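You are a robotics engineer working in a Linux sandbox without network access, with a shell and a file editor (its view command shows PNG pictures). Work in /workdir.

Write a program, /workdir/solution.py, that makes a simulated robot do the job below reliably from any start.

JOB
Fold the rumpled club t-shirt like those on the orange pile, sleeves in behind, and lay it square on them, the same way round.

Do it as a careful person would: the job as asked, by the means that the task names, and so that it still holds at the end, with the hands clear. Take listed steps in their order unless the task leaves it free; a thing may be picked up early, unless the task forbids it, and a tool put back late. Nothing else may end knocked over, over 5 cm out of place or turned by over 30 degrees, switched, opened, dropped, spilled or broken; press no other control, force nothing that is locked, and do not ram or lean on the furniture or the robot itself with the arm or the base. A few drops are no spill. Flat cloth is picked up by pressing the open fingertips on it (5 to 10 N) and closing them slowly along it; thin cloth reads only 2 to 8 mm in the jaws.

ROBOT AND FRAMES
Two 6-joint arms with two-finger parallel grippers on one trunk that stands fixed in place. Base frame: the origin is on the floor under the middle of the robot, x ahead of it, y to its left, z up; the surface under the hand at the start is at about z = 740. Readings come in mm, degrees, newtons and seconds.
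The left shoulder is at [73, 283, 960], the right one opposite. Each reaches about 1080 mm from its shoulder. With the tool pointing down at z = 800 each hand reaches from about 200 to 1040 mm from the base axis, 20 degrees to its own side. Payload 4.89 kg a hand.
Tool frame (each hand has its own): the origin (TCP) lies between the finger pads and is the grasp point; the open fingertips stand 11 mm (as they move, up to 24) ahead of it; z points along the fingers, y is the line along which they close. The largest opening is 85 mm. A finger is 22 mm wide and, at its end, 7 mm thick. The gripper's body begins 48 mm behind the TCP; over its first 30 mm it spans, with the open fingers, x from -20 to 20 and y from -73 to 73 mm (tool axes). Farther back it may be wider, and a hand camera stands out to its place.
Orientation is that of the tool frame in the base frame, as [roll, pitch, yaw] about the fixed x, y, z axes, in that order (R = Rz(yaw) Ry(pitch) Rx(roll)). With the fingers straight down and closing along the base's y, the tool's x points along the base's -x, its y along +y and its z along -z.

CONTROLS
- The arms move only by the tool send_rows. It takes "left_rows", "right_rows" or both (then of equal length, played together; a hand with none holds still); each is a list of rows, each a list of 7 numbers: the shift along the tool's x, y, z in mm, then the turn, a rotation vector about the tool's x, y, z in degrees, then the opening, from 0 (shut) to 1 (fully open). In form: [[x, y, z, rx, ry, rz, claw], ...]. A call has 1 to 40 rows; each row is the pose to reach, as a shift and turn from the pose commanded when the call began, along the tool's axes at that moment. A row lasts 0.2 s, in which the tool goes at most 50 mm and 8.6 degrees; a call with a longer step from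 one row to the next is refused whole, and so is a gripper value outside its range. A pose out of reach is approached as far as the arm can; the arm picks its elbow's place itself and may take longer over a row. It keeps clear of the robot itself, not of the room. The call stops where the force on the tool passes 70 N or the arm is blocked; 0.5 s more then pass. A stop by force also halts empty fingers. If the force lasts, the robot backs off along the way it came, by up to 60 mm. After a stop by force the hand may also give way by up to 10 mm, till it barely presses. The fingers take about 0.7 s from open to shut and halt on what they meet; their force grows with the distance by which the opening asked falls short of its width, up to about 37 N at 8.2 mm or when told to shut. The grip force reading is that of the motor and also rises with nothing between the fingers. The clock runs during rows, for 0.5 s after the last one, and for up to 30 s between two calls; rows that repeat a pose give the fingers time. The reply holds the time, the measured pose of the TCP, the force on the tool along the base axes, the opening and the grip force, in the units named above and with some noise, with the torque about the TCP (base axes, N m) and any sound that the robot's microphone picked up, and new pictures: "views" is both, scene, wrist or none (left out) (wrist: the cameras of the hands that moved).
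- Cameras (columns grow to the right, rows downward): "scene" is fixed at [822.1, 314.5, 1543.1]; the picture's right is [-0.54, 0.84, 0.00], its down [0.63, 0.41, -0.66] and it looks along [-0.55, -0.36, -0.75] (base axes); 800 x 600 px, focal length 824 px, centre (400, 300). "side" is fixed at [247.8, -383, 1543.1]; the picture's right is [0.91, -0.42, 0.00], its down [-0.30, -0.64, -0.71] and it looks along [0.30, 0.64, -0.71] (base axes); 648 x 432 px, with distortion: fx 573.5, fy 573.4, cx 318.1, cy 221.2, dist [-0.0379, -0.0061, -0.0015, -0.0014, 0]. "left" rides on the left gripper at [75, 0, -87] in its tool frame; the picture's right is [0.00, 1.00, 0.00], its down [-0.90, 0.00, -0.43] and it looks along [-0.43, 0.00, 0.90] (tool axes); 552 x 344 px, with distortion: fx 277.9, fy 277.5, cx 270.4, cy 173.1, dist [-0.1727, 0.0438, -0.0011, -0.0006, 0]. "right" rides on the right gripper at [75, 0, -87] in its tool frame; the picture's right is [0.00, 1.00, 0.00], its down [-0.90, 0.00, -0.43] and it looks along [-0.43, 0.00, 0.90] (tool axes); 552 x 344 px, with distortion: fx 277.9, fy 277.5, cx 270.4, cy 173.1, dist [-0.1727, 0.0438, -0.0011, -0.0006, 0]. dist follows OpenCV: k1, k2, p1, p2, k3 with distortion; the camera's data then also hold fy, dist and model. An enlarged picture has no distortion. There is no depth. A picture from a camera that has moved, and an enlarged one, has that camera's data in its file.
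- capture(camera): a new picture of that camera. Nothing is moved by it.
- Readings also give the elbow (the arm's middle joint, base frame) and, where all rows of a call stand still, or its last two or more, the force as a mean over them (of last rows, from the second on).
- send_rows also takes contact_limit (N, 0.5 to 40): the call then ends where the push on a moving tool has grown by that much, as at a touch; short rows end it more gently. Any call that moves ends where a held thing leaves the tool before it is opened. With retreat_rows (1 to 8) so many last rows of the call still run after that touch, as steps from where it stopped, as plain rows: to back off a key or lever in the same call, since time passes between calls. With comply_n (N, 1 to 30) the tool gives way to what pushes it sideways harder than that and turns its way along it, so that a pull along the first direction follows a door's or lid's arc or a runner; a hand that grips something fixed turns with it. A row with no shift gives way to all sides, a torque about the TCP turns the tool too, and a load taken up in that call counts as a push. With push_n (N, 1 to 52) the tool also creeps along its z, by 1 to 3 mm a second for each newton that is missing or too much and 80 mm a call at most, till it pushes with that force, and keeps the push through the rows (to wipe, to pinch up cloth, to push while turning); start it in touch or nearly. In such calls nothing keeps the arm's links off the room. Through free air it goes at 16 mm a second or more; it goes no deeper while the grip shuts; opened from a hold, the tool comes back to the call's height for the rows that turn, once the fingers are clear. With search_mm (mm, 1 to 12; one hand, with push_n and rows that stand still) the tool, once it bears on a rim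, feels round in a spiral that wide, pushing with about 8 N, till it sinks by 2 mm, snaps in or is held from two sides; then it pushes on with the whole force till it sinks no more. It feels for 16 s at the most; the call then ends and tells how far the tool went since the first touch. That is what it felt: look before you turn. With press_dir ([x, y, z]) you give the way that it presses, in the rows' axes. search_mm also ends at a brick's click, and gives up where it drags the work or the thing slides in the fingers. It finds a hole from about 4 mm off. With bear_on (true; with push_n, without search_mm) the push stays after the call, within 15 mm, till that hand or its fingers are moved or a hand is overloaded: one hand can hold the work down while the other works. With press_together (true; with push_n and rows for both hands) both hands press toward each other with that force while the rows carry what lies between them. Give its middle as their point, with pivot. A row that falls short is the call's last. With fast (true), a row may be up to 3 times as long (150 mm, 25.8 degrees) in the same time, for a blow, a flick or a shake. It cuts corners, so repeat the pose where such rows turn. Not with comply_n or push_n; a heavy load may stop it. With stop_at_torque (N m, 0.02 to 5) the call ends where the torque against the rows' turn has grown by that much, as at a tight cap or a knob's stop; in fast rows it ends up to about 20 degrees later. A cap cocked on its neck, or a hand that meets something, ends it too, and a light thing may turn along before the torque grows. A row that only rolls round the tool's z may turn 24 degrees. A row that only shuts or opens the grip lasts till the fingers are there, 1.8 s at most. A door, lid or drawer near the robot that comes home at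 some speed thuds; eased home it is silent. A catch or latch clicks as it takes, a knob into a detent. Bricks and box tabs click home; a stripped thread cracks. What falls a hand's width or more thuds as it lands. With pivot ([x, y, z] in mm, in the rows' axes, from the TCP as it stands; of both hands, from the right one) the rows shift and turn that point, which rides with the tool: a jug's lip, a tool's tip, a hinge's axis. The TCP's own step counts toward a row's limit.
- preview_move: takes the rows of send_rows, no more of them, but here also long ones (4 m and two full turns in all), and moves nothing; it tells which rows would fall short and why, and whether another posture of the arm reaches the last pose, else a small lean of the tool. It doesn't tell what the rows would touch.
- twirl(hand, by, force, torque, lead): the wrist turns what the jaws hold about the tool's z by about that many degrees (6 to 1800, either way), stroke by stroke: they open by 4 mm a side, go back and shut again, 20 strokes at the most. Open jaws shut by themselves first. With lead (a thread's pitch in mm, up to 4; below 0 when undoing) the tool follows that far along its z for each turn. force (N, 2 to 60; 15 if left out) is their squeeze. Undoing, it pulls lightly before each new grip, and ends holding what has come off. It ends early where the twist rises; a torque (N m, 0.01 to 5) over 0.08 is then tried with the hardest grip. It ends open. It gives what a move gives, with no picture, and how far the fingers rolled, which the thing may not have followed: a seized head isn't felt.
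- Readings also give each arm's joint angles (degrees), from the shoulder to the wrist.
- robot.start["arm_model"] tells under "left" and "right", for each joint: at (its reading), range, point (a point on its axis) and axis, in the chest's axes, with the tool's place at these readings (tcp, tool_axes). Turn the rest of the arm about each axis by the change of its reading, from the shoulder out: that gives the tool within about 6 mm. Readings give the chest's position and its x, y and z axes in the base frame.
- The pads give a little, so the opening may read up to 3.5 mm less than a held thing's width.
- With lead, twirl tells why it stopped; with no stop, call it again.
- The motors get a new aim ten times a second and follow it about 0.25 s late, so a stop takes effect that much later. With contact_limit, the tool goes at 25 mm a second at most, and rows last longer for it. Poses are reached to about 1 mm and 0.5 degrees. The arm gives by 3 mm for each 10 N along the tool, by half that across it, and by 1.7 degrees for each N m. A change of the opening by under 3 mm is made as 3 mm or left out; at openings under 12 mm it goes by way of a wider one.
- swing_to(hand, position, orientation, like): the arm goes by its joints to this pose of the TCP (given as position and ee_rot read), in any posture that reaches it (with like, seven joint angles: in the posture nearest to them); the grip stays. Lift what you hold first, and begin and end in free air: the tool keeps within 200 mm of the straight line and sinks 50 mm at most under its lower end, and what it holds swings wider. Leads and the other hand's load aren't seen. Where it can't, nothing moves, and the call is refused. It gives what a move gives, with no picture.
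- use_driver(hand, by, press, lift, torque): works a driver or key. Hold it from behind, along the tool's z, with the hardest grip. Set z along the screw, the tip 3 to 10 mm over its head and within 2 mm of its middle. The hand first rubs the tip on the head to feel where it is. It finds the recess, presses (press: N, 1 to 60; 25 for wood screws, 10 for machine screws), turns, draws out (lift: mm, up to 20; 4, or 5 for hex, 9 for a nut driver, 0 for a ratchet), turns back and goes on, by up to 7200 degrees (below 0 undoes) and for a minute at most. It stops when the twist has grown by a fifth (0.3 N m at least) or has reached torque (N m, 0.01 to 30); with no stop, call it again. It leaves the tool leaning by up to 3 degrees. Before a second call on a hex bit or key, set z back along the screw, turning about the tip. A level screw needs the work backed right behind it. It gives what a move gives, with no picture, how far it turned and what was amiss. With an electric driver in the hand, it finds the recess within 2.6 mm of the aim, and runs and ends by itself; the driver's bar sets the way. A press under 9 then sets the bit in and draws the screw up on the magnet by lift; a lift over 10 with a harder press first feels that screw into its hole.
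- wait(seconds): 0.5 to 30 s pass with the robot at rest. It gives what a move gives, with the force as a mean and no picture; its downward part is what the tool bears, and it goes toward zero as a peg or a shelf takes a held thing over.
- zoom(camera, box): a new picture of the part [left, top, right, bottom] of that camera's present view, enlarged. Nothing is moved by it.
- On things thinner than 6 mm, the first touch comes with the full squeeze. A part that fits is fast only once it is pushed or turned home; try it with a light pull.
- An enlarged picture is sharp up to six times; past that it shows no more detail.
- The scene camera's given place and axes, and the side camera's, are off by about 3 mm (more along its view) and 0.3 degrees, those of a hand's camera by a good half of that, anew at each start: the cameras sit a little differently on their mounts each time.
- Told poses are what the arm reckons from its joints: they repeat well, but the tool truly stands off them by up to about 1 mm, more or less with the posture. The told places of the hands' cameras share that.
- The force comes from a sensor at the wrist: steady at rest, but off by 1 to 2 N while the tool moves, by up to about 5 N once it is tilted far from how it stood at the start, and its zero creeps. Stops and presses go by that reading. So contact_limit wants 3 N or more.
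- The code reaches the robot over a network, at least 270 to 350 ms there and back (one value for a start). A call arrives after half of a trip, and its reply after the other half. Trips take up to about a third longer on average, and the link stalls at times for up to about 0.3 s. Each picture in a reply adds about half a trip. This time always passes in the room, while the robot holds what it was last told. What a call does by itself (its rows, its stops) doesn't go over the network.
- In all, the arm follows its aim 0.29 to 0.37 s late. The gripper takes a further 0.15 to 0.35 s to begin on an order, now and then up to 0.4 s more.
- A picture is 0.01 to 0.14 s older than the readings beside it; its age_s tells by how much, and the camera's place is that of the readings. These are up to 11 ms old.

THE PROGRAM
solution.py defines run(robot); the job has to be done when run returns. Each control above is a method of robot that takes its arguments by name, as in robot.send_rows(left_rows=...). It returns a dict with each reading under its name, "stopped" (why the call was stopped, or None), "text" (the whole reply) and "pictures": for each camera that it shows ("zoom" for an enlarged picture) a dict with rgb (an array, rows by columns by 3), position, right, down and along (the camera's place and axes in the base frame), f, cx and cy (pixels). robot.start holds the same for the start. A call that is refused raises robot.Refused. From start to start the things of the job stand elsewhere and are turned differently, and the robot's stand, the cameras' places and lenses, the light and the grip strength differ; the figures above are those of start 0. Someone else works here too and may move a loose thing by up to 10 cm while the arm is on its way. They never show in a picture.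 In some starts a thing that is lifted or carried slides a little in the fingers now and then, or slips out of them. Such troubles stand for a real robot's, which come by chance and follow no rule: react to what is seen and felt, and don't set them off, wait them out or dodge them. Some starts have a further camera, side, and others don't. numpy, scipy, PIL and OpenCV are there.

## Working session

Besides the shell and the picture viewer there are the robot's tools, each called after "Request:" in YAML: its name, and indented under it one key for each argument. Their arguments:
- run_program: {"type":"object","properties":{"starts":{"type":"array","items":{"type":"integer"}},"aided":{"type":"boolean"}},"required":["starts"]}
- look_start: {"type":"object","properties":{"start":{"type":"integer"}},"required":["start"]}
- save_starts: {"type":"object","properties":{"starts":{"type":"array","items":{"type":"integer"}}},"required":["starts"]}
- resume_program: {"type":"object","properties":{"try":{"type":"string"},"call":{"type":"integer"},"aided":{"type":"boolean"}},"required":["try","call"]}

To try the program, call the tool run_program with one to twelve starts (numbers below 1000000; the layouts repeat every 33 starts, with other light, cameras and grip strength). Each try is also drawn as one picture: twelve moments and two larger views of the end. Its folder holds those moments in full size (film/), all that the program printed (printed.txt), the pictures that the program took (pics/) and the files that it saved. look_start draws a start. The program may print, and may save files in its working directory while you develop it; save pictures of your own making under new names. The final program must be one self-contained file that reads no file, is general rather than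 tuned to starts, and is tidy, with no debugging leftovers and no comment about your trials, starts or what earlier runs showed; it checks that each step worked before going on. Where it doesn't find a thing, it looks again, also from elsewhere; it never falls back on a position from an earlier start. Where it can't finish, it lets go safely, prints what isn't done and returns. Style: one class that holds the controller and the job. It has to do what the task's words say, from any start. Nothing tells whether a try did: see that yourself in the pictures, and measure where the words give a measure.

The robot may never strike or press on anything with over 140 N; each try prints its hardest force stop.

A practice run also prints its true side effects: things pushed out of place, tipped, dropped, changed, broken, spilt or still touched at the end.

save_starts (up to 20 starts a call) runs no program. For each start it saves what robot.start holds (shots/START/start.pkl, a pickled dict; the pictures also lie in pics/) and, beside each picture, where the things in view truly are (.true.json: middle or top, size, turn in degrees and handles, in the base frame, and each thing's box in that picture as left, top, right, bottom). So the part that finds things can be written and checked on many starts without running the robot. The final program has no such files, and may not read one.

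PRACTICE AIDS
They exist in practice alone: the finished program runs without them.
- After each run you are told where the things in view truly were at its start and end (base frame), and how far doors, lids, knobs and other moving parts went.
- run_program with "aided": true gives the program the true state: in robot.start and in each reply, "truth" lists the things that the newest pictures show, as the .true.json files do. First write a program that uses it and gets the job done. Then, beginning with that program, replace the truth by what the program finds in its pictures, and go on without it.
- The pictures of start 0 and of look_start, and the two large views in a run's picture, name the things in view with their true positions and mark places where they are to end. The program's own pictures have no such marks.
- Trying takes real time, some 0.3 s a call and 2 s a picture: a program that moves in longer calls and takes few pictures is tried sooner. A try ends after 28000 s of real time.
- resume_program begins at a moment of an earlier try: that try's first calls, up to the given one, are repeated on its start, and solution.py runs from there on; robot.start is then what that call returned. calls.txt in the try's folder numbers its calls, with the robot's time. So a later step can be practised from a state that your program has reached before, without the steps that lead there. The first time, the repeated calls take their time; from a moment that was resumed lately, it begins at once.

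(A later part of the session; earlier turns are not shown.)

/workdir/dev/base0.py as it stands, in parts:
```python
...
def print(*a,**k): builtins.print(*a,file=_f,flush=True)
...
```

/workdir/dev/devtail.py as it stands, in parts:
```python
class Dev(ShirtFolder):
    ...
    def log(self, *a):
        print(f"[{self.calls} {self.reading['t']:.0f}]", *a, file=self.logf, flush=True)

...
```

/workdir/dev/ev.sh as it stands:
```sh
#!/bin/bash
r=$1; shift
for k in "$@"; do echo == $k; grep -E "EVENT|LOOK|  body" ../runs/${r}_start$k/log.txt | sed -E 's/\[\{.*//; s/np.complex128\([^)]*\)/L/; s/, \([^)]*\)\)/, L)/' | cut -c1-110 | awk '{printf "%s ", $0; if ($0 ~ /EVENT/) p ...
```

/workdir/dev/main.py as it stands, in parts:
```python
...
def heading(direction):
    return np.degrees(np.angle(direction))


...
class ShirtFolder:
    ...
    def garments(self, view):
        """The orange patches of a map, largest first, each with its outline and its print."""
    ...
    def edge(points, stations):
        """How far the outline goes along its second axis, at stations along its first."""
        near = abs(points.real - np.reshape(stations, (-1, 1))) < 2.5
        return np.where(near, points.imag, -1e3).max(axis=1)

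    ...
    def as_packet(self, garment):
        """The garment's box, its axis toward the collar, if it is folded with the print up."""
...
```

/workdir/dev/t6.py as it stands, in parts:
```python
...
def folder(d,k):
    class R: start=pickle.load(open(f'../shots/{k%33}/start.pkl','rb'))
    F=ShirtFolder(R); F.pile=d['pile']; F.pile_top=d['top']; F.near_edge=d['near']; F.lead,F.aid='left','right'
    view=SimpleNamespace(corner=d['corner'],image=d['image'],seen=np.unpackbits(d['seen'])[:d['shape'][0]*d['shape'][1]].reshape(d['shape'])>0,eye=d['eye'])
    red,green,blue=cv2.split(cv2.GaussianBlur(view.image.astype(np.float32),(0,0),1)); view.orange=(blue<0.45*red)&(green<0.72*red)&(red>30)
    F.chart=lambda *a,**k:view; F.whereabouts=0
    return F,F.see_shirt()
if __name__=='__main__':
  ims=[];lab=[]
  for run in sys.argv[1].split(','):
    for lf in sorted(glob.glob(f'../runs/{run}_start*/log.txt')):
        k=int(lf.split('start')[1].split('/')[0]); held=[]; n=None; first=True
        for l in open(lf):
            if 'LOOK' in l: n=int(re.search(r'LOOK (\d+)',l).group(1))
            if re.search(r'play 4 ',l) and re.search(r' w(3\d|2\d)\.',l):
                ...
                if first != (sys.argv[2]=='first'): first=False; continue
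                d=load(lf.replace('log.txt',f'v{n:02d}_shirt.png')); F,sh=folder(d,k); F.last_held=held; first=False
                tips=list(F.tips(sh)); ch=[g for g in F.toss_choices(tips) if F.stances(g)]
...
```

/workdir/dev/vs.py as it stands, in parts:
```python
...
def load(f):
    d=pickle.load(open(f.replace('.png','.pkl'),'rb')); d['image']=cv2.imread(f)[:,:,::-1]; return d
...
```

```bash
cd /workdir/dev; head -70 ../runs/015_start48/log.txt | cut -c1-330
```

```text
[1 2]   play 1   | l [450, 528, 1048, 0, 0, 0] w0.0 g17 F[0, 0, 0] | r [558, -60, 1016, 0, 0, 0] w0.0 g17 F[0, 0, 0]
[3 5]   play 8   | l [500, 260, 1275, 0, 14, 0] w85.2 g0 F[1, -1, 1] | r [501, -260, 1274, 0, 14, 0] w84.8 g0 F[1, 1, 0]
[7 8]   play 3   | l [628, 246, 1274, 0, 11, 0] w85.2 g0 F[0, 0, 0] | r [627, -245, 1275, 0, 11, 0] w84.8 g0 F[0, 1, 0]
[11 12]   play 8   | r [575, -12, 1129, 0, 14, 0] w84.8 g0 F[0, 0, 0] | l [441, 420, 1050, 0, 0, 0] w85.2 g0 F[0, -1, 0]
[18 16]   play 3   | r [681, -69, 1129, 0, 10, 0] w84.8 g0 F[0, 1, 0] | l [440, 420, 1050, 0, 0, 0] w85.2 g0 F[0, -1, 0]
[23 16] print height 775.8685925401246
[30 25]   play 10   | l [500, 459, 1274, 0, 14, 0] w85.2 g0 F[1, -1, 1] | r [440, -419, 1050, 0, 0, 0] w84.8 g0 F[0, 0, 0]
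[33 28]   play 7   | l [755, 346, 1240, 0, -1, 0] w85.2 g0 F[0, 0, 0]
[36 32]   play 10   | l [690, 344, 1265, 0, 5, 0] w85.2 g0 F[1, -1, 0] | r [697, -62, 1129, 0, 10, 0] w84.8 g0 F[0, 0, 0]
[41 32] pile True (693.8-20.9j) 23.7 227 202 5319 775.9 [([696.0, -17.0, 771.0], -66.0), ([704.0, -8.0, 750.0], -68.0)]
[44 32] LOOK 4 (31542, True, None) [{'name': 'orange t-shirt', 'centre': [771.0, 313.0, 770.0], 'top_z': 828.0, 'own_corners': [[691.0, 304.0, 742.0], [771.0, 282.0, 745.0], [791.0, 229.0, 741.0], [687.0, 376.0, 741.0]], 'lies_open': 0.18, 'neck': [872.0, 327.0, 749.0]}]
[44 32]   body None packet None edge 196
[44 32] EVENT toss
[47 42]   play 18   | l [871, 293, 868, 138, 6, -5] w51.2 g0 F[1, -1, 0] | r [696, 290, 870, 52, -8, -11] w52.4 g0 F[1, 0, 0]
[49 44]   play 2   | l [871, 291, 792, 139, 6, -5] w51.2 g0 F[1, -1, 2] | r [695, 289, 793, 52, -7, -9] w52.4 g0 F[1, 0, 0]
[50 47]   play 3 {'contact_limit': 14}  | l [871, 292, 739, 138, 6, -5] w51.2 g0 F[0, -1, 3] | r [696, 289, 742, 52, -7, -9] w52.9 g1 F[-1, -1, 7]
[51 51]   play 10 {'push_n': 6}  | l [888, 310, 742, 138, 6, -5] w7.1 g16 F[-2, -3, 8] | r [715, 274, 745, 52, -7, -9] w7.7 g11 F[-1, 2, 6]
[52 54]   play 2   | r [715, 274, 746, 53, -7, -9] w6.8 g17 F[0, 1, 1]
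[53 54]    preview left hand would fall short: row 19, 20, 21, 22, 23, 24, 25, 26, 27, 28, 29, 30, 31, 32, 33, 34, 35, 36, 37, 38, 39, 40 (row 19: joint 6 at its end (1 is at the shoulder); short by 18.0 mm and 129.0 degrees; another posture of the arm reaches the last pose)
[54 54]    preview left hand would fall short: row 19, 20, 21, 22, 23, 24, 25, 26, 27, 28, 29, 30, 31, 32, 33, 34, 35, 36, 37, 38, 39, 40 (row 19: joint 6 at its end (1 is at the shoulder); short by 18.0 mm and 129.0 degrees; another posture of the arm reaches the last pose)
[55 54]    preview left hand would fall short: row 19, 20, 21, 22, 23, 24, 25, 26, 27, 28, 29, 30, 31, 32, 33, 34, 35, 36, 37, 38, 39, 40 (row 19: joint 6 at its end (1 is at the shoulder); short by 18.0 mm and 129.0 degrees; another posture of the arm reaches the last pose)
[56 54]    preview left hand would fall short: row 19, 20, 21, 22, 23, 24, 25, 26, 27, 28, 29, 30, 31, 32, 33, 34, 35, 36, 37, 38, 39, 40 (row 19: joint 6 at its end (1 is at the shoulder); short by 18.0 mm and 129.0 degrees; another posture of the arm reaches the last pose)
[57 54]    preview left hand would fall short: row 19, 20, 21, 22, 23, 24, 25, 26, 27, 28, 29, 30, 31, 32, 33, 34, 35, 36, 37, 38, 39, 40 (row 19: joint 6 at its end (1 is at the shoulder); short by 19.0 mm and 129.0 degrees; another posture of the arm reaches the last pose)
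[58 54]    preview left hand would fall short: row 19, 20, 21, 22, 23, 24, 25, 26, 27, 28, 29, 30, 31, 32, 33, 34, 35, 36, 37, 38, 39, 40 (row 19: joint 6 at its end (1 is at the shoulder); short by 19.0 mm and 129.0 degrees; another posture of the arm reaches the last pose)
[59 54]    preview left hand would fall short: row 19, 20, 21, 22, 23, 24, 25, 26, 27, 28, 29, 30, 31, 32, 33, 34, 35, 36, 37, 38, 39, 40 (row 19: joint 6 at its end (1 is at the shoulder); short by 19.0 mm and 129.0 degrees; another posture of the arm reaches the last pose)
[60 54]    preview left hand would fall short: row 19, 20, 21, 22, 23, 24, 25, 26, 27, 28, 29, 30, 31, 32, 33, 34, 35, 36, 37, 38, 39, 40 (row 19: joint 6 at its end (1 is at the shoulder); short by 19.0 mm and 129.0 degrees; another posture of the arm reaches the last pose)
[61 54]    preview left hand would fall short: row 19, 20, 21, 22, 23, 24, 25, 26, 27, 28, 29, 30, 31, 32, 33, 34, 35, 36, 37, 38, 39, 40 (row 19: joint 6 at its end (1 is at the shoulder); short by 19.0 mm and 128.0 degrees; another posture of the arm reaches the last pose)
[62 54]    preview left hand would fall short: row 19, 20, 21, 22, 23, 24, 25, 26, 27, 28, 29, 30, 31, 32, 33, 34, 35, 36, 37, 38, 39, 40 (row 19: joint 6 at its end (1 is at the shoulder); short by 19.0 mm and 128.0 degrees; another posture of the arm reaches the last pose)
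[63 54]    preview left hand would fall short: row 19, 20, 21, 22, 23, 24, 25, 26, 27, 28, 29, 30, 31, 32, 33, 34, 35, 36, 37, 38, 39, 40 (row 19: joint 6 at its end (1 is at the shoulder); short by 19.0 mm and 128.0 degrees; another posture of the arm reaches the last pose)
[64 54]    preview left hand would fall short: row 19, 20, 21, 22, 23, 24, 25, 26, 27, 28, 29, 30, 31, 32, 33, 34, 35, 36, 37, 38, 39, 40 (row 19: joint 6 at its end (1 is at the shoulder); short by 19.0 mm and 128.0 degrees; another posture of the arm reaches the last pose)
[65 54]    preview left hand would fall short: row 19, 20, 21, 22, 23, 24, 25, 26, 27, 28, 29, 30, 31, 32, 33, 34, 35, 36, 37, 38, 39, 40 (row 19: joint 6 at its end (1 is at the shoulder); short by 19.0 mm and 127.0 degrees; another posture of the arm reaches the last pose)
[66 54]    preview left hand would fall short: row 19, 20, 21, 22, 23, 24, 25, 26, 27, 28, 29, 30, 31, 32, 33, 34, 35, 36, 37, 38, 39, 40 (row 19: joint 6 at its end (1 is at the shoulder); short by 19.0 mm and 127.0 degrees; another posture of the arm reaches the last pose)
[67 54]    preview left hand would fall short: row 19, 20, 21, 22, 23, 24, 25, 26, 27, 28, 29, 30, 31, 32, 33, 34, 35, 36, 37, 38, 39, 40 (row 19: joint 6 at its end (1 is at the shoulder); short by 20.0 mm and 127.0 degrees; another posture of the arm reaches the last pose)
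[68 54]    preview left hand would fall short: row 19, 20, 21, 22, 23, 24, 25, 26, 27, 28, 29, 30, 31, 32, 33, 34, 35, 36, 37, 38, 39, 40 (row 19: joint 6 at its end (1 is at the shoulder); short by 20.0 mm and 127.0 degrees; another posture of the arm reaches the last pose)
[68 54] EVENT TROUBLE there is no place in reach to lay the shirt out
[69 61]   play 4   | l [889, 312, 742, 138, 6, -5] w45.2 g0 F[1, -1, 0] | r [715, 272, 744, 52, -7, -9] w44.9 g0 F[0, 1, 0]
[71 63]   play 3   | l [889, 311, 870, 138, 0, 0] w45.2 g0 F[0, -1, -1] | r [715, 273, 870, 52, -9, -10] w44.9 g0 F[0, 0, 0]
[73 68]   play 18   | l [440, 419, 1050, 0, 0, 0] w85.2 g0 F[1, 0, -1] | r [440, -419, 1049, 0, 0, 0] w85.2 g0 F[0, 0, 0]
[75 72]   play 10   | l [696, 342, 1265, 0, 4, 0] w85.2 g0 F[1, 0, 0] | r [691, -77, 1129, 0, 10, 0] w85.2 g0 F[0, 0, 0]
[80 72] pile True (693.6-21.1j) 23.8 227 202 5249 775.9 [([696.0, -17.0, 771.0], -66.0), ([704.0, -8.0, 750.0], -68.0)]
[84 72] LOOK 5 (34181, True, None) [{'name': 'orange t-shirt', 'centre': [785.0, 310.0, 767.0], 'top_z': 823.0, 'own_corners': [[711.0, 287.0, 742.0], [782.0, 278.0, 744.0], [802.0, 227.0, 741.0], [687.0, 375.0, 741.0]], 'lies_open': 0.19, 'neck': [893.0, 346.0, 749.0]}]
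[84 72]   body None packet None edge 203
[84 72] EVENT toss
[87 82]   play 18   | l [892, 309, 868, 140, 6, -5] w51.2 g0 F[1, -2, 1] | r [677, 351, 872, 24, -21, -11] w51.2 g0 F[0, -1, 0]
[89 84]   play 2   | l [892, 310, 792, 140, 6, -5] w51.2 g0 F[0, 0, 0] | r [675, 350, 795, 25, -19, -9] w51.2 g0 F[0, 0, 0]
[90 87]   play 3 {'contact_limit': 14}  | l [892, 310, 738, 140, 6, -5] w51.2 g0 F[1, -1, 2] | r [675, 350, 742, 25, -19, -9] w51.7 g0 F[1, 0, 2]
[91 95]   play 10 {'push_n': 6}  | l [907, 327, 742, 140, 6, -5] w6.8 g11 F[-3, -5, 9] | r [686, 328, 745, 25, -19, -9] w5.3 g15 F[-1, 3, 7]
[92 97]   play 2   | l [907, 327, 742, 140, 6, -5] w6.5 g21 F[0, -1, 4]
[93 97]    preview left hand would fall short: row 19, 20, 21, 22, 23, 24, 25, 26, 27, 28, 29, 30, 31, 32, 33, 34, 35, 36, 37, 38, 39, 40 (row 19: joint 6 at its end (1 is at the shoulder); short by 18.0 mm and 128.0 degrees; another posture of the arm reaches the last pose)
[94 97]    preview left hand would fall short: row 19, 20, 21, 22, 23, 24, 25, 26, 27, 28, 29, 30, 31, 32, 33, 34, 35, 36, 37, 38, 39, 40 (row 19: joint 6 at its end (1 is at the shoulder); short by 18.0 mm and 128.0 degrees; another posture of the arm reaches the last pose)
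[95 97]    preview left hand would fall short: row 19, 20, 21, 22, 23, 24, 25, 26, 27, 28, 29, 30, 31, 32, 33, 34, 35, 36, 37, 38, 39, 40 (row 19: joint 6 at its end (1 is at the shoulder); short by 18.0 mm and 128.0 degrees; another posture of the arm reaches the last pose)
[96 97]    preview left hand would fall short: row 19, 20, 21, 22, 23, 24, 25, 26, 27, 28, 29, 30, 31, 32, 33, 34, 35, 36, 37, 38, 39, 40 (row 19: joint 6 at its end (1 is at the shoulder); short by 18.0 mm and 128.0 degrees; another posture of the arm reaches the last pose)
[97 97]    preview left hand would fall short: row 19, 20, 21, 22, 23, 24, 25, 26, 27, 28, 29, 30, 31, 32, 33, 34, 35, 36, 37, 38, 39, 40 (row 19: joint 6 at its end (1 is at the shoulder); short by 18.0 mm and 127.0 degrees; another posture of the arm reaches the last pose)
[98 97]    preview left hand would fall short: row 19, 20, 21, 22, 23, 24, 25, 26, 27, 28, 29, 30, 31, 32, 33, 34, 35, 36, 37, 38, 39, 40 (row 19: joint 6 at its end (1 is at the shoulder); short by 18.0 mm and 127.0 degrees; another posture of the arm reaches the last pose)
[99 97]    preview left hand would fall short: row 19, 20, 21, 22, 23, 24, 25, 26, 27, 28, 29, 30, 31, 32, 33, 34, 35, 36, 37, 38, 39, 40 (row 19: joint 6 at its end (1 is at the shoulder); short by 18.0 mm and 127.0 degrees; another posture of the arm reaches the last pose)
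[100 97]    preview left hand would fall short: row 19, 20, 21, 22, 23, 24, 25, 26, 27, 28, 29, 30, 31, 32, 33, 34, 35, 36, 37, 38, 39, 40 (row 19: joint 6 at its end (1 is at the shoulder); short by 19.0 mm and 127.0 degrees; another posture of the arm reaches the last pose)
[101 97]    preview left hand would fall short: row 19, 20, 21, 22, 23, 24, 25, 26, 27, 28, 29, 30, 31, 32, 33, 34, 35, 36, 37, 38, 39, 40 (row 19: joint 6 at its end (1 is at the shoulder); short by 19.0 mm and 127.0 degrees; another posture of the arm reaches the last pose)
[102 97]    preview left hand would fall short: row 19, 20, 21, 22, 23, 24, 25, 26, 27, 28, 29, 30, 31, 32, 33, 34, 35, 36, 37, 38, 39, 40 (row 19: joint 6 at its end (1 is at the shoulder); short by 19.0 mm and 126.0 degrees; another posture of the arm reaches the last pose)
[103 97]    preview left hand would fall short: row 19, 20, 21, 22, 23, 24, 25, 26, 27, 28, 29, 30, 31, 32, 33, 34, 35, 36, 37, 38, 39, 40 (row 19: joint 6 at its end (1 is at the shoulder); short by 19.0 mm and 126.0 degrees; another posture of the arm reaches the last pose)
[104 97]    preview left hand would fall short: row 19, 20, 21, 22, 23, 24, 25, 26, 27, 28, 29, 30, 31, 32, 33, 34, 35, 36, 37, 38, 39, 40 (row 19: joint 6 at its end (1 is at the shoulder); short by 19.0 mm and 126.0 degrees; another posture of the arm reaches the last pose)
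[105 97]    preview left hand would fall short: row 19, 20, 21, 22, 23, 24, 25, 26, 27, 28, 29, 30, 31, 32, 33, 34, 35, 36, 37, 38, 39, 40 (row 19: joint 6 at its end (1 is at the shoulder); short by 19.0 mm and 126.0 degrees; another posture of the arm reaches the last pose)
[106 97]    preview left hand would fall short: row 19, 20, 21, 22, 23, 24, 25, 26, 27, 28, 29, 30, 31, 32, 33, 34, 35, 36, 37, 38, 39, 40 (row 19: joint 6 at its end (1 is at the shoulder); short by 19.0 mm and 125.0 degrees; another posture of the arm reaches the last pose)
[107 97]    preview left hand would fall short: row 19, 20, 21, 22, 23, 24, 25, 26, 27, 28, 29, 30, 31, 32, 33, 34, 35, 36, 37, 38, 39, 40 (row 19: joint 6 at its end (1 is at the shoulder); short by 20.0 mm and 125.0 degrees; another posture of the arm reaches the last pose)
[108 97]    preview left hand would fall short: row 19, 20, 21, 22, 23, 24, 25, 26, 27, 28, 29, 30, 31, 32, 33, 34, 35, 36, 37, 38, 39, 40 (row 19: joint 6 at its end (1 is at the shoulder); short by 20.0 mm and 125.0 degrees; another posture of the arm reaches the last pose)
[109 97]    preview left hand would fall short: row 19, 20, 21, 22, 23, 24, 25, 26, 27, 28, 29, 30, 31, 32, 33, 34, 35, 36, 37, 38, 39, 40 (row 19: joint 6 at its end (1 is at the shoulder); short by 19.0 mm and 124.0 degrees; another posture of the arm reaches the last pose)
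[110 97]    preview left hand would fall short: row 19, 20, 21, 22, 23, 24, 25, 26, 27, 28, 29, 30, 31, 32, 33, 34, 35, 36, 37, 38, 39, 40 (row 19: joint 6 at its end (1 is at the shoulder); short by 20.0 mm and 124.0 degrees; another posture of the arm reaches the last pose)
[110 97] EVENT TROUBLE there is no place in reach to lay the shirt out
[111 106]   play 4   | l [909, 329, 742, 140, 6, -5] w45.2 g0 F[1, -2, 1] | r [686, 326, 744, 25, -19, -9] w45.2 g0 F[0, 0, 0]
[113 108]   play 4   | l [908, 329, 870, 140, 0, 0] w45.2 g0 F[1, -1, -1] | r [686, 326, 870, 25, -12, -14] w45.2 g0 F[0, 0, 0]
[115 113]   play 18   | l [440, 419, 1050, 0, 0, 0] w84.8 g0 F[1, -1, -1] | r [444, -422, 1048, 0, 0, 0] w85.2 g0 F[0, 0, 0]
```

```bash
cd /workdir/dev; cat fr.py; ls ../runs | tr '\n' ' '; ./ev.sh 015 51 43 35 | cut -c1-140
```

```text
import sys
from vs import *
# fr.py run:start:idx,... cols size  -> views in the shirt's frame with fold lines
ims=[];lab=[]
for spec in sys.argv[1].split(' '):
    r,k,idx=spec.split(':')
    for n in idx.split(','):
        f=glob.glob(f'../runs/{r}_start{k}/v{int(n):02d}_*.png')[0]; d=load(f)
        fr=d['frame']
        if fr is None: fr=load(glob.glob(f'../runs/{r}_start{k}/v{int(n)+1:02d}_*.png')[0])['frame']
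        V,U=np.indices((580,600)); P=fr.origin+fr.axis*((V-40)+1j*(U-300))-d['corner']
        im=cv2.remap(np.ascontiguousarray(d['image']),P.imag.astype(np.float32),P.real.astype(np.float32),1)
        for s in (1,-1): cv2.line(im,(300+s*101,40),(300+s*79,410),(0,255,255),1)
        cv2.line(im,(300,0),(300,30),(0,255,255),1)
        S=int(sys.argv[3]); ims.append(cv2.resize(im,(S,S*580//600),interpolation=cv2.INTER_AREA)); lab.append(f'{r} {k} {n}')
save('../pics/a.png',montage(ims,int(sys.argv[2]),lab))
002_start0 003_start0 003_start1 003_start3 003_start7 004_start0 005_start0 006_start0 007_start0 008_start0 008_start1 008_start12 008_start13 008_start15 008_start16 008_start18 008_start3 008_start5 008_start6 008_start7 008_start9 009_start0 009_start1 009_start15 009_start16 009_start18 009_start2 009_start3 009_start4 009_start5 009_start6 009_start8 009_start9 010_start0 010_start1 010_start2 010_start3 010_start4 010_start5 011_start0 011_start1 011_start10 011_start11 011_start13 011_start15 011_start17 011_start18 011_start2 011_start3 011_start7 011_start8 012_start2 013_start0 013_start2 014_start10 014_start12 014_start14 014_start15 014_start16 014_start18 014_start19 014_start2 014_start4 014_start5 014_start6 014_start9 015_start35 015_start37 015_start40 015_start43 015_start45 015_start46 015_start47 015_start48 015_start49 015_start50 015_start51 015_start52 == 51

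 LOOK 4 (30804, True, None) body None packet None edge 186 > toss 
 LOOK 5 (110952, True, None) body None packet None edge 157 > hem 
 LOOK 6 (169707, True, None) body (0.36, 490, -177, True) packet None edge 45 > fold_flap 
 LOOK 7 (151977, True, None) body None packet None edge 46 > fold_flap 
 LOOK 8 (129875, True, None) body None packet None edge 46 > fold_flap 
 LOOK 9 (115955, True, None) body None packet None edge 52 > fold_flap 
 LOOK 10 (91279, True, None) body None packet None edge 50 > fold_in_half 
 LOOK 11 (49238, True, L) body None packet (238, 214, 2) edge 102 > toss 
 LOOK 12 (25639, True, None) body None packet None edge 306 > toss 
 LOOK 13 (53503, True, None) body None packet None edge 205 > hem 
 LOOK 14 (148347, True, None) body (2.34, 482, -174, True) packet None edge 58 > toss 
 LOOK 15 (131793, True, L) body None packet None edge 4 > drag 
 LOOK 16 (139290, True, L) body (7.42, 485, -173, True) packet None edge 70 > turn_sideways  > toss 
 LOOK 17 (162216, False, None) body (1.73, 465, -109, True) packet None edge -10 > drag 
 LOOK 18 (168074, False, None) body (1.83, 474, -108, True) packet None edge 25 > turn_sideways  > toss 
 LOOK 19 (164688, True, L) body (1.75, 458, -99, True) packet None edge -12 > drag 
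 LOOK 20 (161819, True, L) body (2.85, 447, -91, True) packet None edge 49 > turn_sideways  > toss  > draw_out 
 LOOK 21 (57332, True, L) body None packet None edge 88 

== 43

 LOOK 4 (31129, True, None) body None packet None edge 220 > toss 
 LOOK 5 (108139, True, L) body None packet None edge 81 > hem 
 LOOK 6 (166488, True, None) body (0.5, 488, -180, True) packet None edge 34 > fold_flap 
 LOOK 7 (151403, True, None) body None packet None edge 35 > fold_flap 
 LOOK 8 (129918, True, None) body None packet None edge 38 > fold_flap 
 LOOK 9 (115110, True, None) body None packet None edge 37 > fold_flap 
 LOOK 10 (94592, True, None) body None packet None edge 39 > fold_in_half 
 LOOK 11 (49210, True, L) body None packet (235, 215, 8) edge 295 > toss 
 LOOK 12 (27995, True, None) body None packet None edge 304 > toss 
 LOOK 13 (58486, True, None) body None packet None edge 230 > toss 
 LOOK 14 (75405, True, L) body None packet None edge 161 > hem 
 LOOK 15 (123234, False, None) body None packet None edge 124 > hem 
 LOOK 16 (165134, True, L) body (0.85, 486, 178, True) packet None edge 35 > turn_sideways  > toss  > draw_out 
 LOOK 17 (60302, True, None) body None packet None edge 87 > toss 
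 LOOK 18 (96006, True, None) body None packet None edge 134 > toss 
 LOOK 19 (148059, False, L) body (4.6, 414, -108, True) packet None edge -19 > drag 
 LOOK 20 (146378, False, L) body (4.35, 416, -109, True) packet None edge 97 > turn_sideways  > toss  > draw_out 
 LOOK 21 (64277, True, None) body None packet None edge 74 

== 35

 LOOK 4 (30098, True, None) body None packet None edge 194 > toss 
 LOOK 5 (111983, True, L) body None packet None edge 80 > toss 
 LOOK 6 (96085, True, None) body None packet None edge 173 > hem  > TROUBLE the left hand holds no cloth  > draw_out 
 LOOK 7 (62187, True, None) body None packet None edge 70 > toss 
 LOOK 8 (166538, True, None) body (1.52, 464, -104, True) packet None edge -19 > drag 
 LOOK 9 (154010, False, None) body None packet None edge 47 > hem 
 LOOK 10 (161804, True, L) body (0.77, 476, -172, True) packet None edge 57 > turn_sideways  > toss 
 LOOK 11 (147878, True, L) body None packet None edge -1 > drag 
 LOOK 12 (140880, True, L) body None packet None edge 81 > toss 
 LOOK 13 (103954, True, None) body None packet None edge 151 > hem 
 LOOK 14 (154475, False, L) body (2.37, 471, -19, True) packet None edge 44 > hem 
 LOOK 15 (145977, True, None) body (1.71, 464, -178, True) packet None edge 46 > hem 
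 LOOK 16 (141094, True, None) body (1.95, 459, -176, True) packet None edge 49 > fold_flap 
 LOOK 17 (117974, True, None) body None packet None edge 49 > fold_flap 
 LOOK 18 (106482, True, None) body None packet None edge 50 > fold_flap 
 LOOK 19 (88309, True, None) body None packet None edge 51 > fold_in_half 
 LOOK 20 (44642, True, None) body None packet None edge 254 > toss 
 LOOK 21 (30769, True, None) body None packet None edge 323 
```

```bash
cd /workdir/dev; grep -n "def flap" -A62 main_v3.py
```

```text
827:    def flap(self, shirt):
828-        """Grips on the hem and the sleeve of a side that still lies beyond its fold."""
829-        frame = self.frame
830-        local = (shirt.outline - frame.origin) / frame.axis
831-        parts = ((np.arange(28, 70, 5.0), 0, self.pile.width / 2 - HEM_TAPER),
832-                 (np.arange(345, 400, 5.0), 370, self.pile.width / 2 - SHOULDER_TAPER))
833-        for side in sorted((1, -1), key=lambda s: (1j * s * frame.axis).imag * HANDS[self.lead]):
834-            grips = []
835-            for stations, liked, fold in parts:
836-                out = self.edge(local if side > 0 else local.conj(), stations)
837-                best = (out - 0.3 * abs(stations - liked)).argmax()
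838-                for aside in np.arange(out[best] - 20, fold + 12, -8):
839-                    grip = self.grip(frame.origin + frame.axis * complex(stations[best], side * aside),
840-                                     -1j * side * frame.axis, 36)
841-                    grip.goal = grip.spot + 2 * (aside - fold) * grip.sweep
842-                    if self.stance(self.lead, grip) is not None:
843-                        grips.append(grip)
844-                        break
845-            if grips:
846-                return grips
847-        return []
848-
849:    def flap_plans(self, hem, sleeve):
850-        """Ways to take a flap with both hands, best first: their grips, and their leans at the end."""
851-        inward, along = hem.sweep, self.frame.axis
852-        apart = inward * np.sign(inward.imag) * HANDS[self.aid]
853-        sleeves = [(sleeve, lean * inward) for lean in (30, 10, -10, -30)]
854-        for lean in (15 * apart, 25 * apart, 35 * apart):
855-            for sweep in (along, -along):
856-                across = self.grip(sleeve.spot + 20 * sweep, sweep, 40, lean)
857-                across.goal = sleeve.goal + 20 * sweep
858-                sleeves.append((across, lean))
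859-        for grip, lean in sleeves:
860-            for hem_lean in (30, 10):
861-                yield {self.lead: hem, self.aid: grip}, {self.lead: hem_lean * inward, self.aid: lean}
862-
863-    def fold_flap(self, flap):
864-        """Folds one side, with its sleeve, onto the shirt's back; with one hand if two cannot."""
865-        self.tries["flap"] += 1
866-
867-        def flips(grips, leans, starts):
868-            return {hand: self.flip(starts[hand], grip.goal, leans[hand], TABLE + 11) for hand, grip in grips.items()}
869-
870-        def works(plan):
871-            stances = self.stances(plan[0])
872-            return stances and self.can_follow({hand: self.descents(stances)[hand] + path
873-                                                for hand, path in flips(*plan, stances).items()})
874-
875-        plan = next(filter(works, self.flap_plans(*flap)), None) if len(flap) == 2 else None
876-        for grips, leans in [plan] if plan else [({self.lead: grip}, {self.lead: 30 * grip.sweep}) for grip in flap]:
877-            self.pinch(grips)
878-            self.move(flips(grips, leans, {hand: self.pose(hand) for hand in grips}))
879-            self.let_go(dict.fromkeys(grips, flap[0].sweep), 26)
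880-
881-    def lies_in_frame(self, shirt):
882-        """Whether the middle of the shirt still lies where it was spread, back up."""
883-        frame = self.frame
884-        middle = np.arange(20, LENGTH - 50, 10.0)[:, None] + 1j * np.arange(-70, 71, 10.0)
885-        along = ((shirt.outline - frame.origin) / frame.axis).real
886-        return (shirt.logo is None and along.min() > -30 and along.max() < frame.length + 30
887-                and self.sample(shirt.view, shirt.mask, frame.origin + frame.axis * middle).mean() > 0.97)
888-
889-    def fold_in_half(self, shirt, strip):
890-        """Turns the collar's half of the strip over onto the hem's half."""
891-        local = (shirt.outline - strip.middle) / strip.axis
892-        hem, collar = -strip.length / 2, local.real.max()
893-        grips, goals = {}, {}
894-        for hand, side in HANDS.items():
895-            aside = side * np.sign(strip.axis.real) * 77
896-            spot = self.edge(1j * local, -aside)[0] - 33
897-            grips[hand] = self.grip(strip.middle + strip.axis * complex(spot, aside), -strip.axis, 50)
898-            goals[hand] = strip.middle + strip.axis * complex(hem + collar - spot - 14, aside)
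899-        self.pinch(grips)
900-        pull = 0j
901-        while not self.reaches({hand: [make_pose(goal + pull, TABLE + 60, 0)] for hand, goal in goals.items()}):
902-            pull += 10 * strip.axis
903-            if abs(pull) > 240:
904-                raise RuntimeError("the hem is out of reach")
905-        if pull:
906-            self.move({hand: [self.shifted(hand, 10 * strip.axis, 14), self.shifted(hand, pull, 14)] for hand in HANDS}, 25)
907-        self.move({hand: self.flip(self.pose(hand), goals[hand] + pull, -10 * strip.axis, TABLE + 22, 0.6, 18)
908-                   for hand in HANDS})
909-        self.check_hold(HANDS)
910-        self.whereabouts = strip.middle + pull - strip.axis * strip.length / 4
911-        self.let_go(dict.fromkeys(HANDS, -strip.axis))
```

```bash
cd /workdir/dev; ./ev.sh 014 2 10 15 18 | cut -c1-120; python3 fr.py "015:51:6,7,8,9,10 015:43:6,7,8,9,10" 5 380
```

```text
== 2

 LOOK 4 (31268, True, None) body None packet None edge 196 > toss 
 LOOK 5 (112634, True, L) body None packet None edge 44 > spread_by_hem 
 LOOK 6 (162261, True, None) body (0.94, 484, 178, True) packet None edge 48 > fold_flap 
 LOOK 7 (122421, True, None) body None packet None edge 50 > fold_flap 
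 LOOK 8 (77674, True, None) body None packet None edge 50 > fold_in_half 
 LOOK 9 (39667, True, L) body None packet (225, 179, 4) edge 303 > stack  > square True 

== 10

 LOOK 4 (30466, True, None) body None packet None edge 220 > toss 
 LOOK 5 (104386, True, L) body None packet None edge 86 > toss 
 LOOK 6 (110063, True, None) body None packet None edge 143 > toss 
 LOOK 7 (104885, True, None) body None packet None edge 160 > toss 
 LOOK 8 (109253, True, None) body None packet None edge 144 > toss 
 LOOK 9 (107784, True, None) body None packet None edge 150 > toss 
 LOOK 10 (117517, True, None) body (9.63, 325, 2, False) packet None edge 143 > spread_by_hem 
 LOOK 11 (171689, True, None) body (0.36, 485, -179, True) packet None edge 44 > fold_flap  > TROUBLE stopped in row 6 (
 LOOK 12 (125905, True, None) body None packet None edge 45 > fold_flap 
 LOOK 13 (66337, True, None) body None packet None edge 48 > toss 
 LOOK 14 (45188, True, None) body None packet None edge 322 > toss 
 LOOK 15 (63297, True, None) body None packet None edge 236 > toss 
 LOOK 16 (66149, True, None) body None packet None edge 233 > toss  > TROUBLE stopped in row 1 (right hand): the held th
 LOOK 17 (66224, True, None) body None packet None edge 233 

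== 15

 LOOK 4 (30737, True, None) body None packet None edge 196 > toss  > draw_out 
 LOOK 5 (71324, True, None) body None packet None edge 158 > toss  > draw_out 
 LOOK 6 (67846, True, None) body None packet None edge 161 > toss 
 LOOK 7 (101438, True, None) body None packet None edge 162 > toss 
 LOOK 8 (126516, False, None) body (8.16, 350, 3, False) packet None edge 130 > spread_by_hem 
 LOOK 9 (171353, True, None) body (0.28, 486, -178, True) packet None edge 10 > drag 
 LOOK 10 (170043, True, None) body (0.33, 483, -178, True) packet None edge 25 > fold_flap 
 LOOK 11 (126682, True, None) body None packet None edge 26 > fold_flap  > TROUBLE the left hand holds no cloth 
 LOOK 12 (107463, True, None) body None packet None edge 30 > fold_flap 
 LOOK 13 (87711, True, None) body None packet None edge 31 > fold_in_half 
 LOOK 14 (45176, True, L) body None packet (228, 203, 5) edge 215 > stack  > square False  > lift_off  > draw_out 
 LOOK 18 (40543, True, None) body None packet None edge 105 

== 18

 LOOK 4 (30454, True, None) body None packet None edge 184 > toss 
 LOOK 5 (108610, True, None) body None packet None edge 163 > spread_by_hem 
 LOOK 6 (170718, True, None) body (0.39, 489, -179, True) packet None edge 44 > fold_flap 
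 LOOK 7 (120537, True, None) body None packet None edge 44 > fold_flap  > TROUBLE the left hand holds no cloth 
 LOOK 8 (105331, True, None) body None packet None edge 48 > fold_flap 
 LOOK 9 (84379, True, None) body None packet None edge 48 > fold_in_half 
 LOOK 10 (44319, True, L) body None packet (235, 194, 4) edge 263 > stack  > square False  > lift_off  > draw_out 
 LOOK 14 (38549, True, L) body None packet None edge 90 > toss 
 LOOK 15 (80804, True, L) body None packet None edge 192 > toss  > draw_out 
 LOOK 16 (58096, True, L) body None packet (465, 137, 22) edge 130 > toss 
 LOOK 17 (94666, True, None) body None packet None edge 203 
```

View /workdir/pics/a.png

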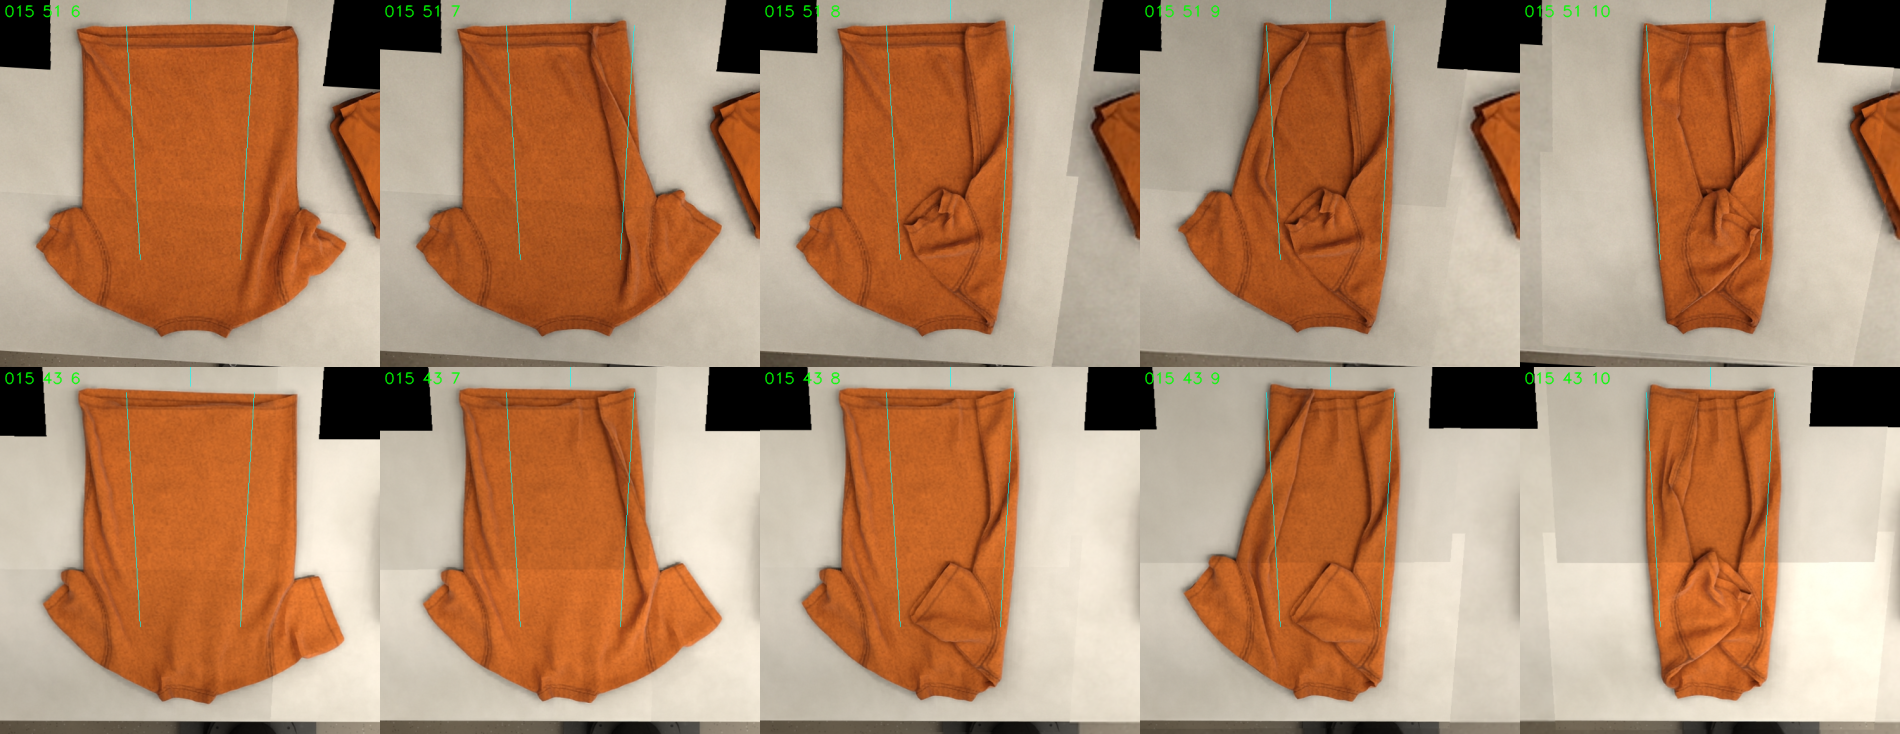

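```bash
cd /workdir/dev; cat > pr.py <<'EOF'
import sys,re
from t6 import *
# pr.py run starts : strip / packet / end profiles
def prof(F,l,st): return ' '.join(f'{a:3.0f}/{b:3.0f}' for a,b in zip(F.edge(l,st),F.edge(l.conj(),st)))
def endview(d):
    v=SimpleNamespace(corner=d['corner'],image=np.ascontiguousarray(d['image']),eye=d['eye'],seen=np.unpackbits(d['seen'])[:d['shape'][0]*d['shape'][1]].reshape(d['shape'])>0)
    red,green,blue=cv2.split(cv2.GaussianBlur(v.image.astype(np.float32),(0,0),1))
    v.orange=(blue<0.45*red)&(green<0.72*red)&(red>30)
    return v
if __name__=='__main__':
 for run in sys.argv[1].split(','):
  ks=sys.argv[2].split(',') if len(sys.argv)>2 else sorted((f.split('start')[1] for f in glob.glob(f'../runs/{run}_start*')),key=int)
  for k in ks:
    lf=f'../runs/{run}_start{k}/log.txt'
    if not os.path.exists(lf): continue
    n=None; nf=0
    for l in open(lf):
        if 'LOOK' in l: n=int(re.search(r'LOOK (\d+)',l).group(1))
        if 'EVENT fold_flap' in l: nf+=1
        if 'EVENT fold_in_half' in l:
            d=load(lf.replace('log.txt',f'v{n:02d}_shirt.png')); F,g=folder(d,int(k)); fr=d['frame']
            print(run,k,f'strip({nf})',prof(F,(g.outline-fr.origin)/fr.axis,[20,120,180,240,300,360,420])); nf=0
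            try:
                d=load(lf.replace('log.txt',f'v{n+1:02d}_shirt.png')); F,g=folder(d,int(k)); b=F.as_packet(g)
                print('        packet ',prof(F,(g.outline-b.middle)/b.axis,[-90,-40,0,40,70,90]),'L',round(b.length),'W',round(b.width),'logo',np.round((b.logo-b.middle)/b.axis))
            except Exception as e: print('        packet  none')
        if 'EVENT square' in l:
            d=load(lf.replace('log.txt',f'v{n+3:02d}_end.png')); g=min(F.garments(endview(d)),key=lambda g:abs(g.middle-d['pile'].middle)); p=d['pile']; b=F.as_packet(g)
            lo=(g.outline-p.middle)/p.axis
            print('        end    ',prof(F,lo,[-90,-40,0,40,70,90]),'x',round(lo.real.min()),round(lo.real.max()),'y',round(lo.imag.min()),round(lo.imag.max()),f'pile {p.length:.0f}x{p.width:.0f}',b and f'out {b.sticks_out:.0f} logo {np.round((b.logo-p.logo)/p.axis)} ang {heading(b.axis/p.axis):.1f}',l.split()[-1])
EOF
python3 pr.py 015; python3 pr.py 014 2,15,18; grep -h '"size"' -A3 ../shots/0/pics/*scene.true.json | tr -d '\n ' | head -c 600
```

```text
015 35 strip(3)  93/105  95/107  96/104  94/ 93 129/ 87 107/ 85  78/ 72
        packet  none
015 37 strip(2) 100/ 90 104/ 90 103/ 91 103/ 90 102/ 88 101/ 87  98/ 80
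        packet  102/105 101/101 100/100 102/101 100/101  98/100 L 239 W 202 logo (-50+16j)
        end     105/ 97 107/ 98 111/100 115/100 117/101 117/ 98 x -116 124 y -101 117 pile 230x204 out 3 logo (5+16j) ang 1.5 True
015 40 strip(2)  96/ 98  99/ 99  98/ 96  96/ 95  95/ 92  94/ 89  92/ 79
        packet   98/101 102/101 104/102 103/102 101/102  99/101 L 232 W 204 logo (-59-2j)
        end     100/101 101/104 104/104 107/105 107/104 107/103 x -113 128 y -105 108 pile 230x203 out 4 logo (1-9j) ang 1.6 True
015 43 strip(4) 103/ 96 111/101 109/101 106/100 105/ 94  99/ 88  91/ 79
        packet  110/107 109/111 107/108 106/105 102/102  99/101 L 235 W 215 logo (-63+13j)
015 45 strip(3) 100/ 87 110/ 86 113/ 85 112/ 86 105/ 81  91/ 79  86/ 79
        packet  101/101 101/101 100/101  99/ 99  98/ 96  96/ 95 L 245 W 201 logo (-72+25j)
        end     106/ 89 105/ 98 108/ 99 111/ 98 110/ 99 109/ 99 x -114 140 y -100 111 pile 229x203 out 16 logo (-5+22j) ang 0.7 False
015 46 strip(2)  91/ 98  90/ 95  87/ 91  85/ 89  84/ 86  87/ 80  85/ 79
        packet   92/ 89  94/ 94  97/ 96  98/ 98  97/ 98  97/ 98 L 229 W 193 logo (-51+1j)
        end      94/ 91  97/ 99  99/101 100/101 102/106 102/109 x -114 131 y -110 102 pile 231x205 out 7 logo (6-9j) ang -1.0 True
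015 46 strip(2)  96/100  89/101  82/ 98  79/ 96  77/ 94  78/ 91  77/ 90
        packet   92/ 92  96/ 95  97/ 98  97/ 97  99/ 99 100/ 99 L 231 W 194 logo (-56-15j)
        end      93/ 97  97/101 100/106 102/108 104/111 105/111 x -113 129 y -111 105 pile 231x205 out 7 logo (4-25j) ang -0.7 False
015 47 strip(2)  94/ 88  94/ 88  92/ 87  90/ 86  88/ 84  92/ 78  89/ 76
        packet   89/ 92  92/ 92  94/ 94  93/ 94  93/ 93  93/ 94 L 230 W 186 logo (-47+9j)
        end      96/ 90  98/ 98 101/100 104/100 105/ 98 105/ 93 x -113 126 y -101 105 pile 230x204 out 4 logo (8+9j) ang 1.3 True
015 49 strip(2)  90/ 90  94/ 87  93/ 87  92/ 84  91/ 79  94/ 79  87/ 76
        packet   93/ 91  93/ 94  94/ 94  95/ 94  94/ 95  93/ 94 L 234 W 187 logo (-61+14j)
        end      93/ 90  98/ 98 104/101 108/101 109/ 99 109/ 96 x -114 130 y -101 109 pile 231x205 out 4 logo (-4+6j) ang 2.5 True
015 50 strip(2)  87/ 96  88/ 95  89/ 92  90/ 88  93/ 83  96/ 82  95/ 82
        packet   93/ 94  95/ 96  97/ 97  97/ 97  97/ 98  97/ 98 L 232 W 194 logo (-53-7j)
        end      93/ 90  96/ 98 104/101 111/100 116/103 117/105 x -115 130 y -106 117 pile 231x204 out 10 logo (3-15j) ang 3.1 True
015 51 strip(4)  88/105 102/108 102/103 101/ 95  99/ 87  98/ 82  87/ 74
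        packet  104/106 108/107 109/108 107/105 101/102  99/100 L 238 W 214 logo (-65+8j)
015 52 strip(2)  89/101  88/100  88/ 97  86/ 93  85/ 87  92/ 82  91/ 80
        packet   93/ 93  95/ 93  95/ 96  97/ 98  98/ 97  96/ 96 L 237 W 191 logo (-44+6j)
        end      93/ 93  99/ 97 104/101 110/108 114/108 113/109 x -116 123 y -109 114 pile 229x203 out 8 logo (12+2j) ang 0.9 True
014 2 strip(2)  83/ 91  95/ 84  97/ 76  96/ 67  93/ 73  90/ 72  84/ 69
        packet   87/ 86  90/ 90  90/ 91  89/ 90  88/ 88  88/ 88 L 225 W 179 logo (-43+17j)
        end      92/ 91  97/ 98  99/100  99/100 100/ 99  96/ 92 x -120 126 y -101 100 pile 230x204 out 4 logo (3+4j) ang 0.0 True
014 15 strip(3)  98/ 99  92/103  90/102  89/100  90/ 93  90/ 89  81/ 81
        packet   99/ 97 102/101 102/100 100/102 102/102 103/101 L 228 W 203 logo (-47+7j)
        end     101/104 106/117 111/126 117/142 120/134 114/119 x -124 125 y -142 121 pile 228x203 out 16 logo 1j ang -2.7 False
014 18 strip(3)  83/ 99  83/104  82/103  81/ 98  81/ 91  81/ 88  76/ 87
        packet   91/ 95  98/ 97  97/ 98  97/ 96  95/ 95  95/ 94 L 235 W 194 logo (-54-3j)
        end      93/ 90 106/ 97 115/102 122/106 131/110 128/112 x -118 131 y -112 132 pile 227x202 out 13 logo (3-8j) ang 2.7 False
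{"time_s":0.0,"things":[{"name":"oranget-shirt","centre":[500.0,-5.0,770.0],"corners":[[427.0,107.0,755.0],[470.0,-107.0,753.0],[604.0,-62.0,746.0],[520.0,93.0,749.0]],"top_z":828.0,"own_corners":[[428.0,30.0,742.0],[484.0,-31.0,745.0],[472.0,-87.0,741.0],[463.0,93.0,741.0]],"lies_open":0.17,"neck":[592.0,-48.0,749.0],"box":[198,390,433,558]},{"name":"foldedoranget-shirt","centre":[430.0,-277.0,771.0],"size":[215.0,244.0,21.0],"yaw":-68.0,"tilt":0,"foot_top_z":[761.0,781.0],"box":[52,242,261,408]},{"name":"foldedoranget-shirt","centre":[438.0,-266.0,750.0],"size":[215.0,244.0,21.0],"yaw":-71.0
```

```bash
cd /workdir/dev; python3 vs.py 015 35 shirt 6 320 340
```

```text
(no output)
```

View /workdir/pics/a.png

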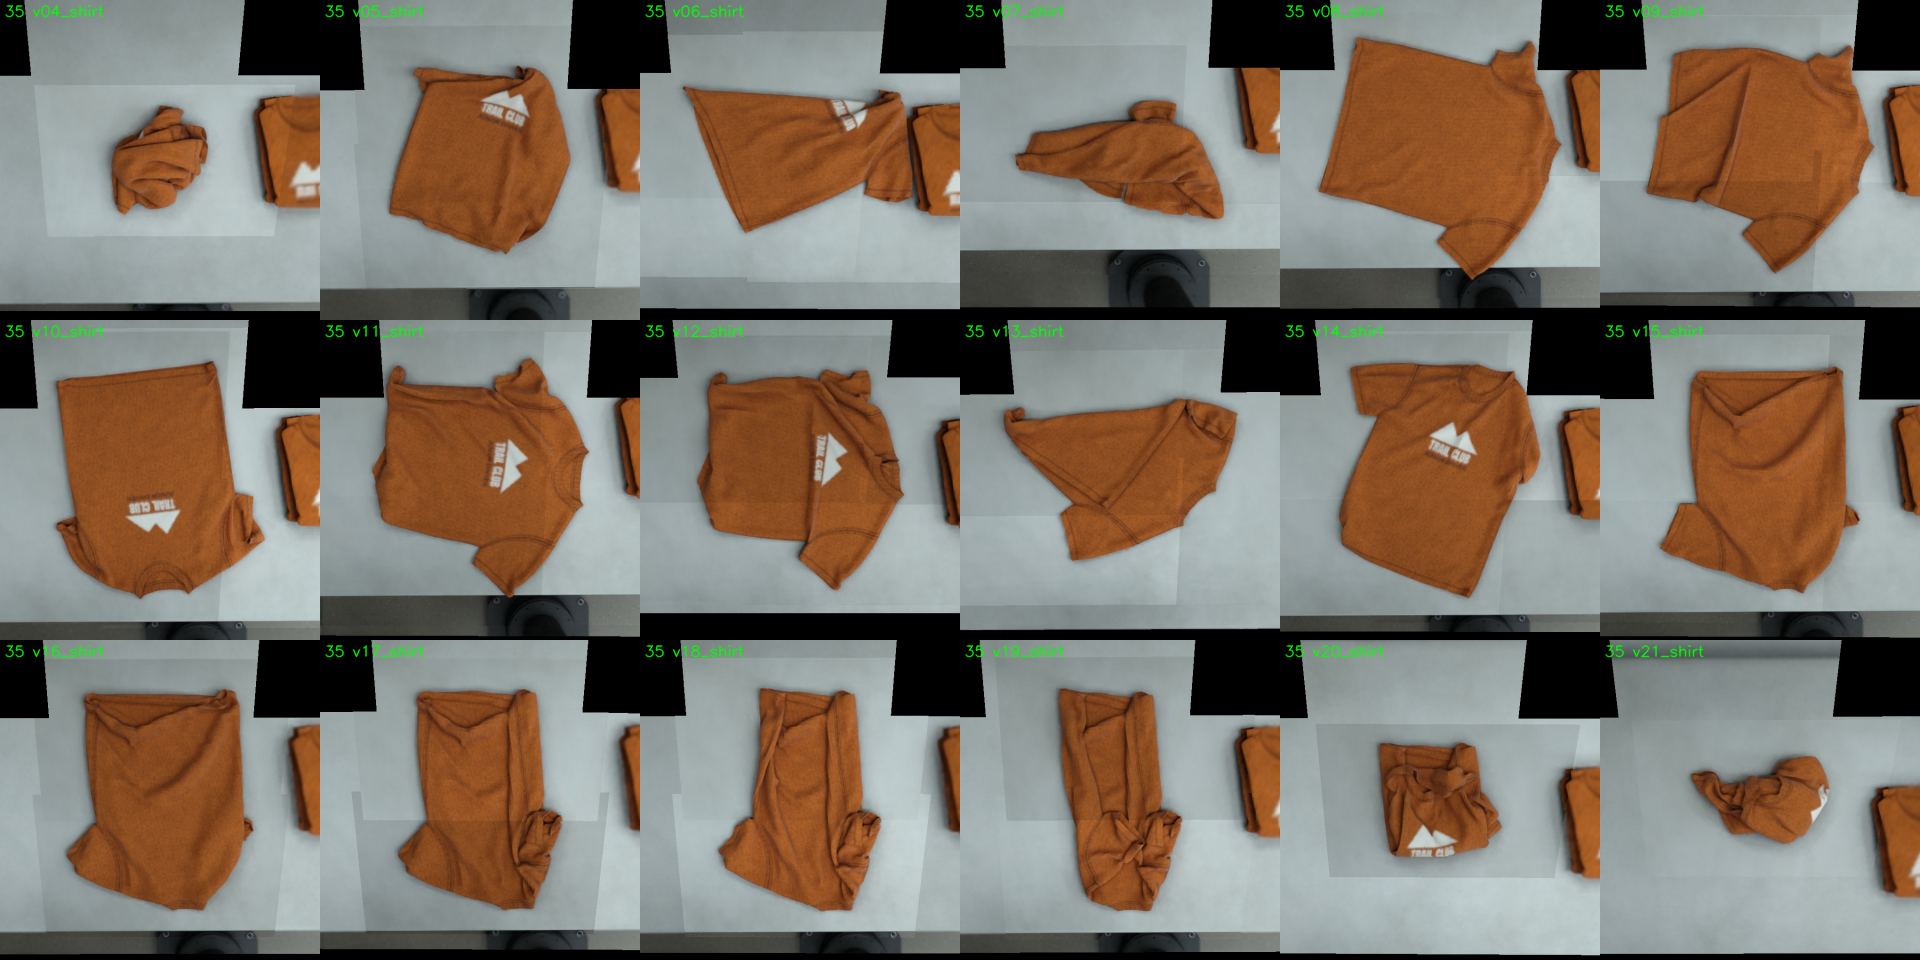

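```bash
cd /workdir/dev; python3 fr.py "015:45:8,9,10,11 015:46:19,20,21 015:37:7,8,9 015:49:8,9,10 015:50:6,8" 5 380
```

```text
(no output)
```

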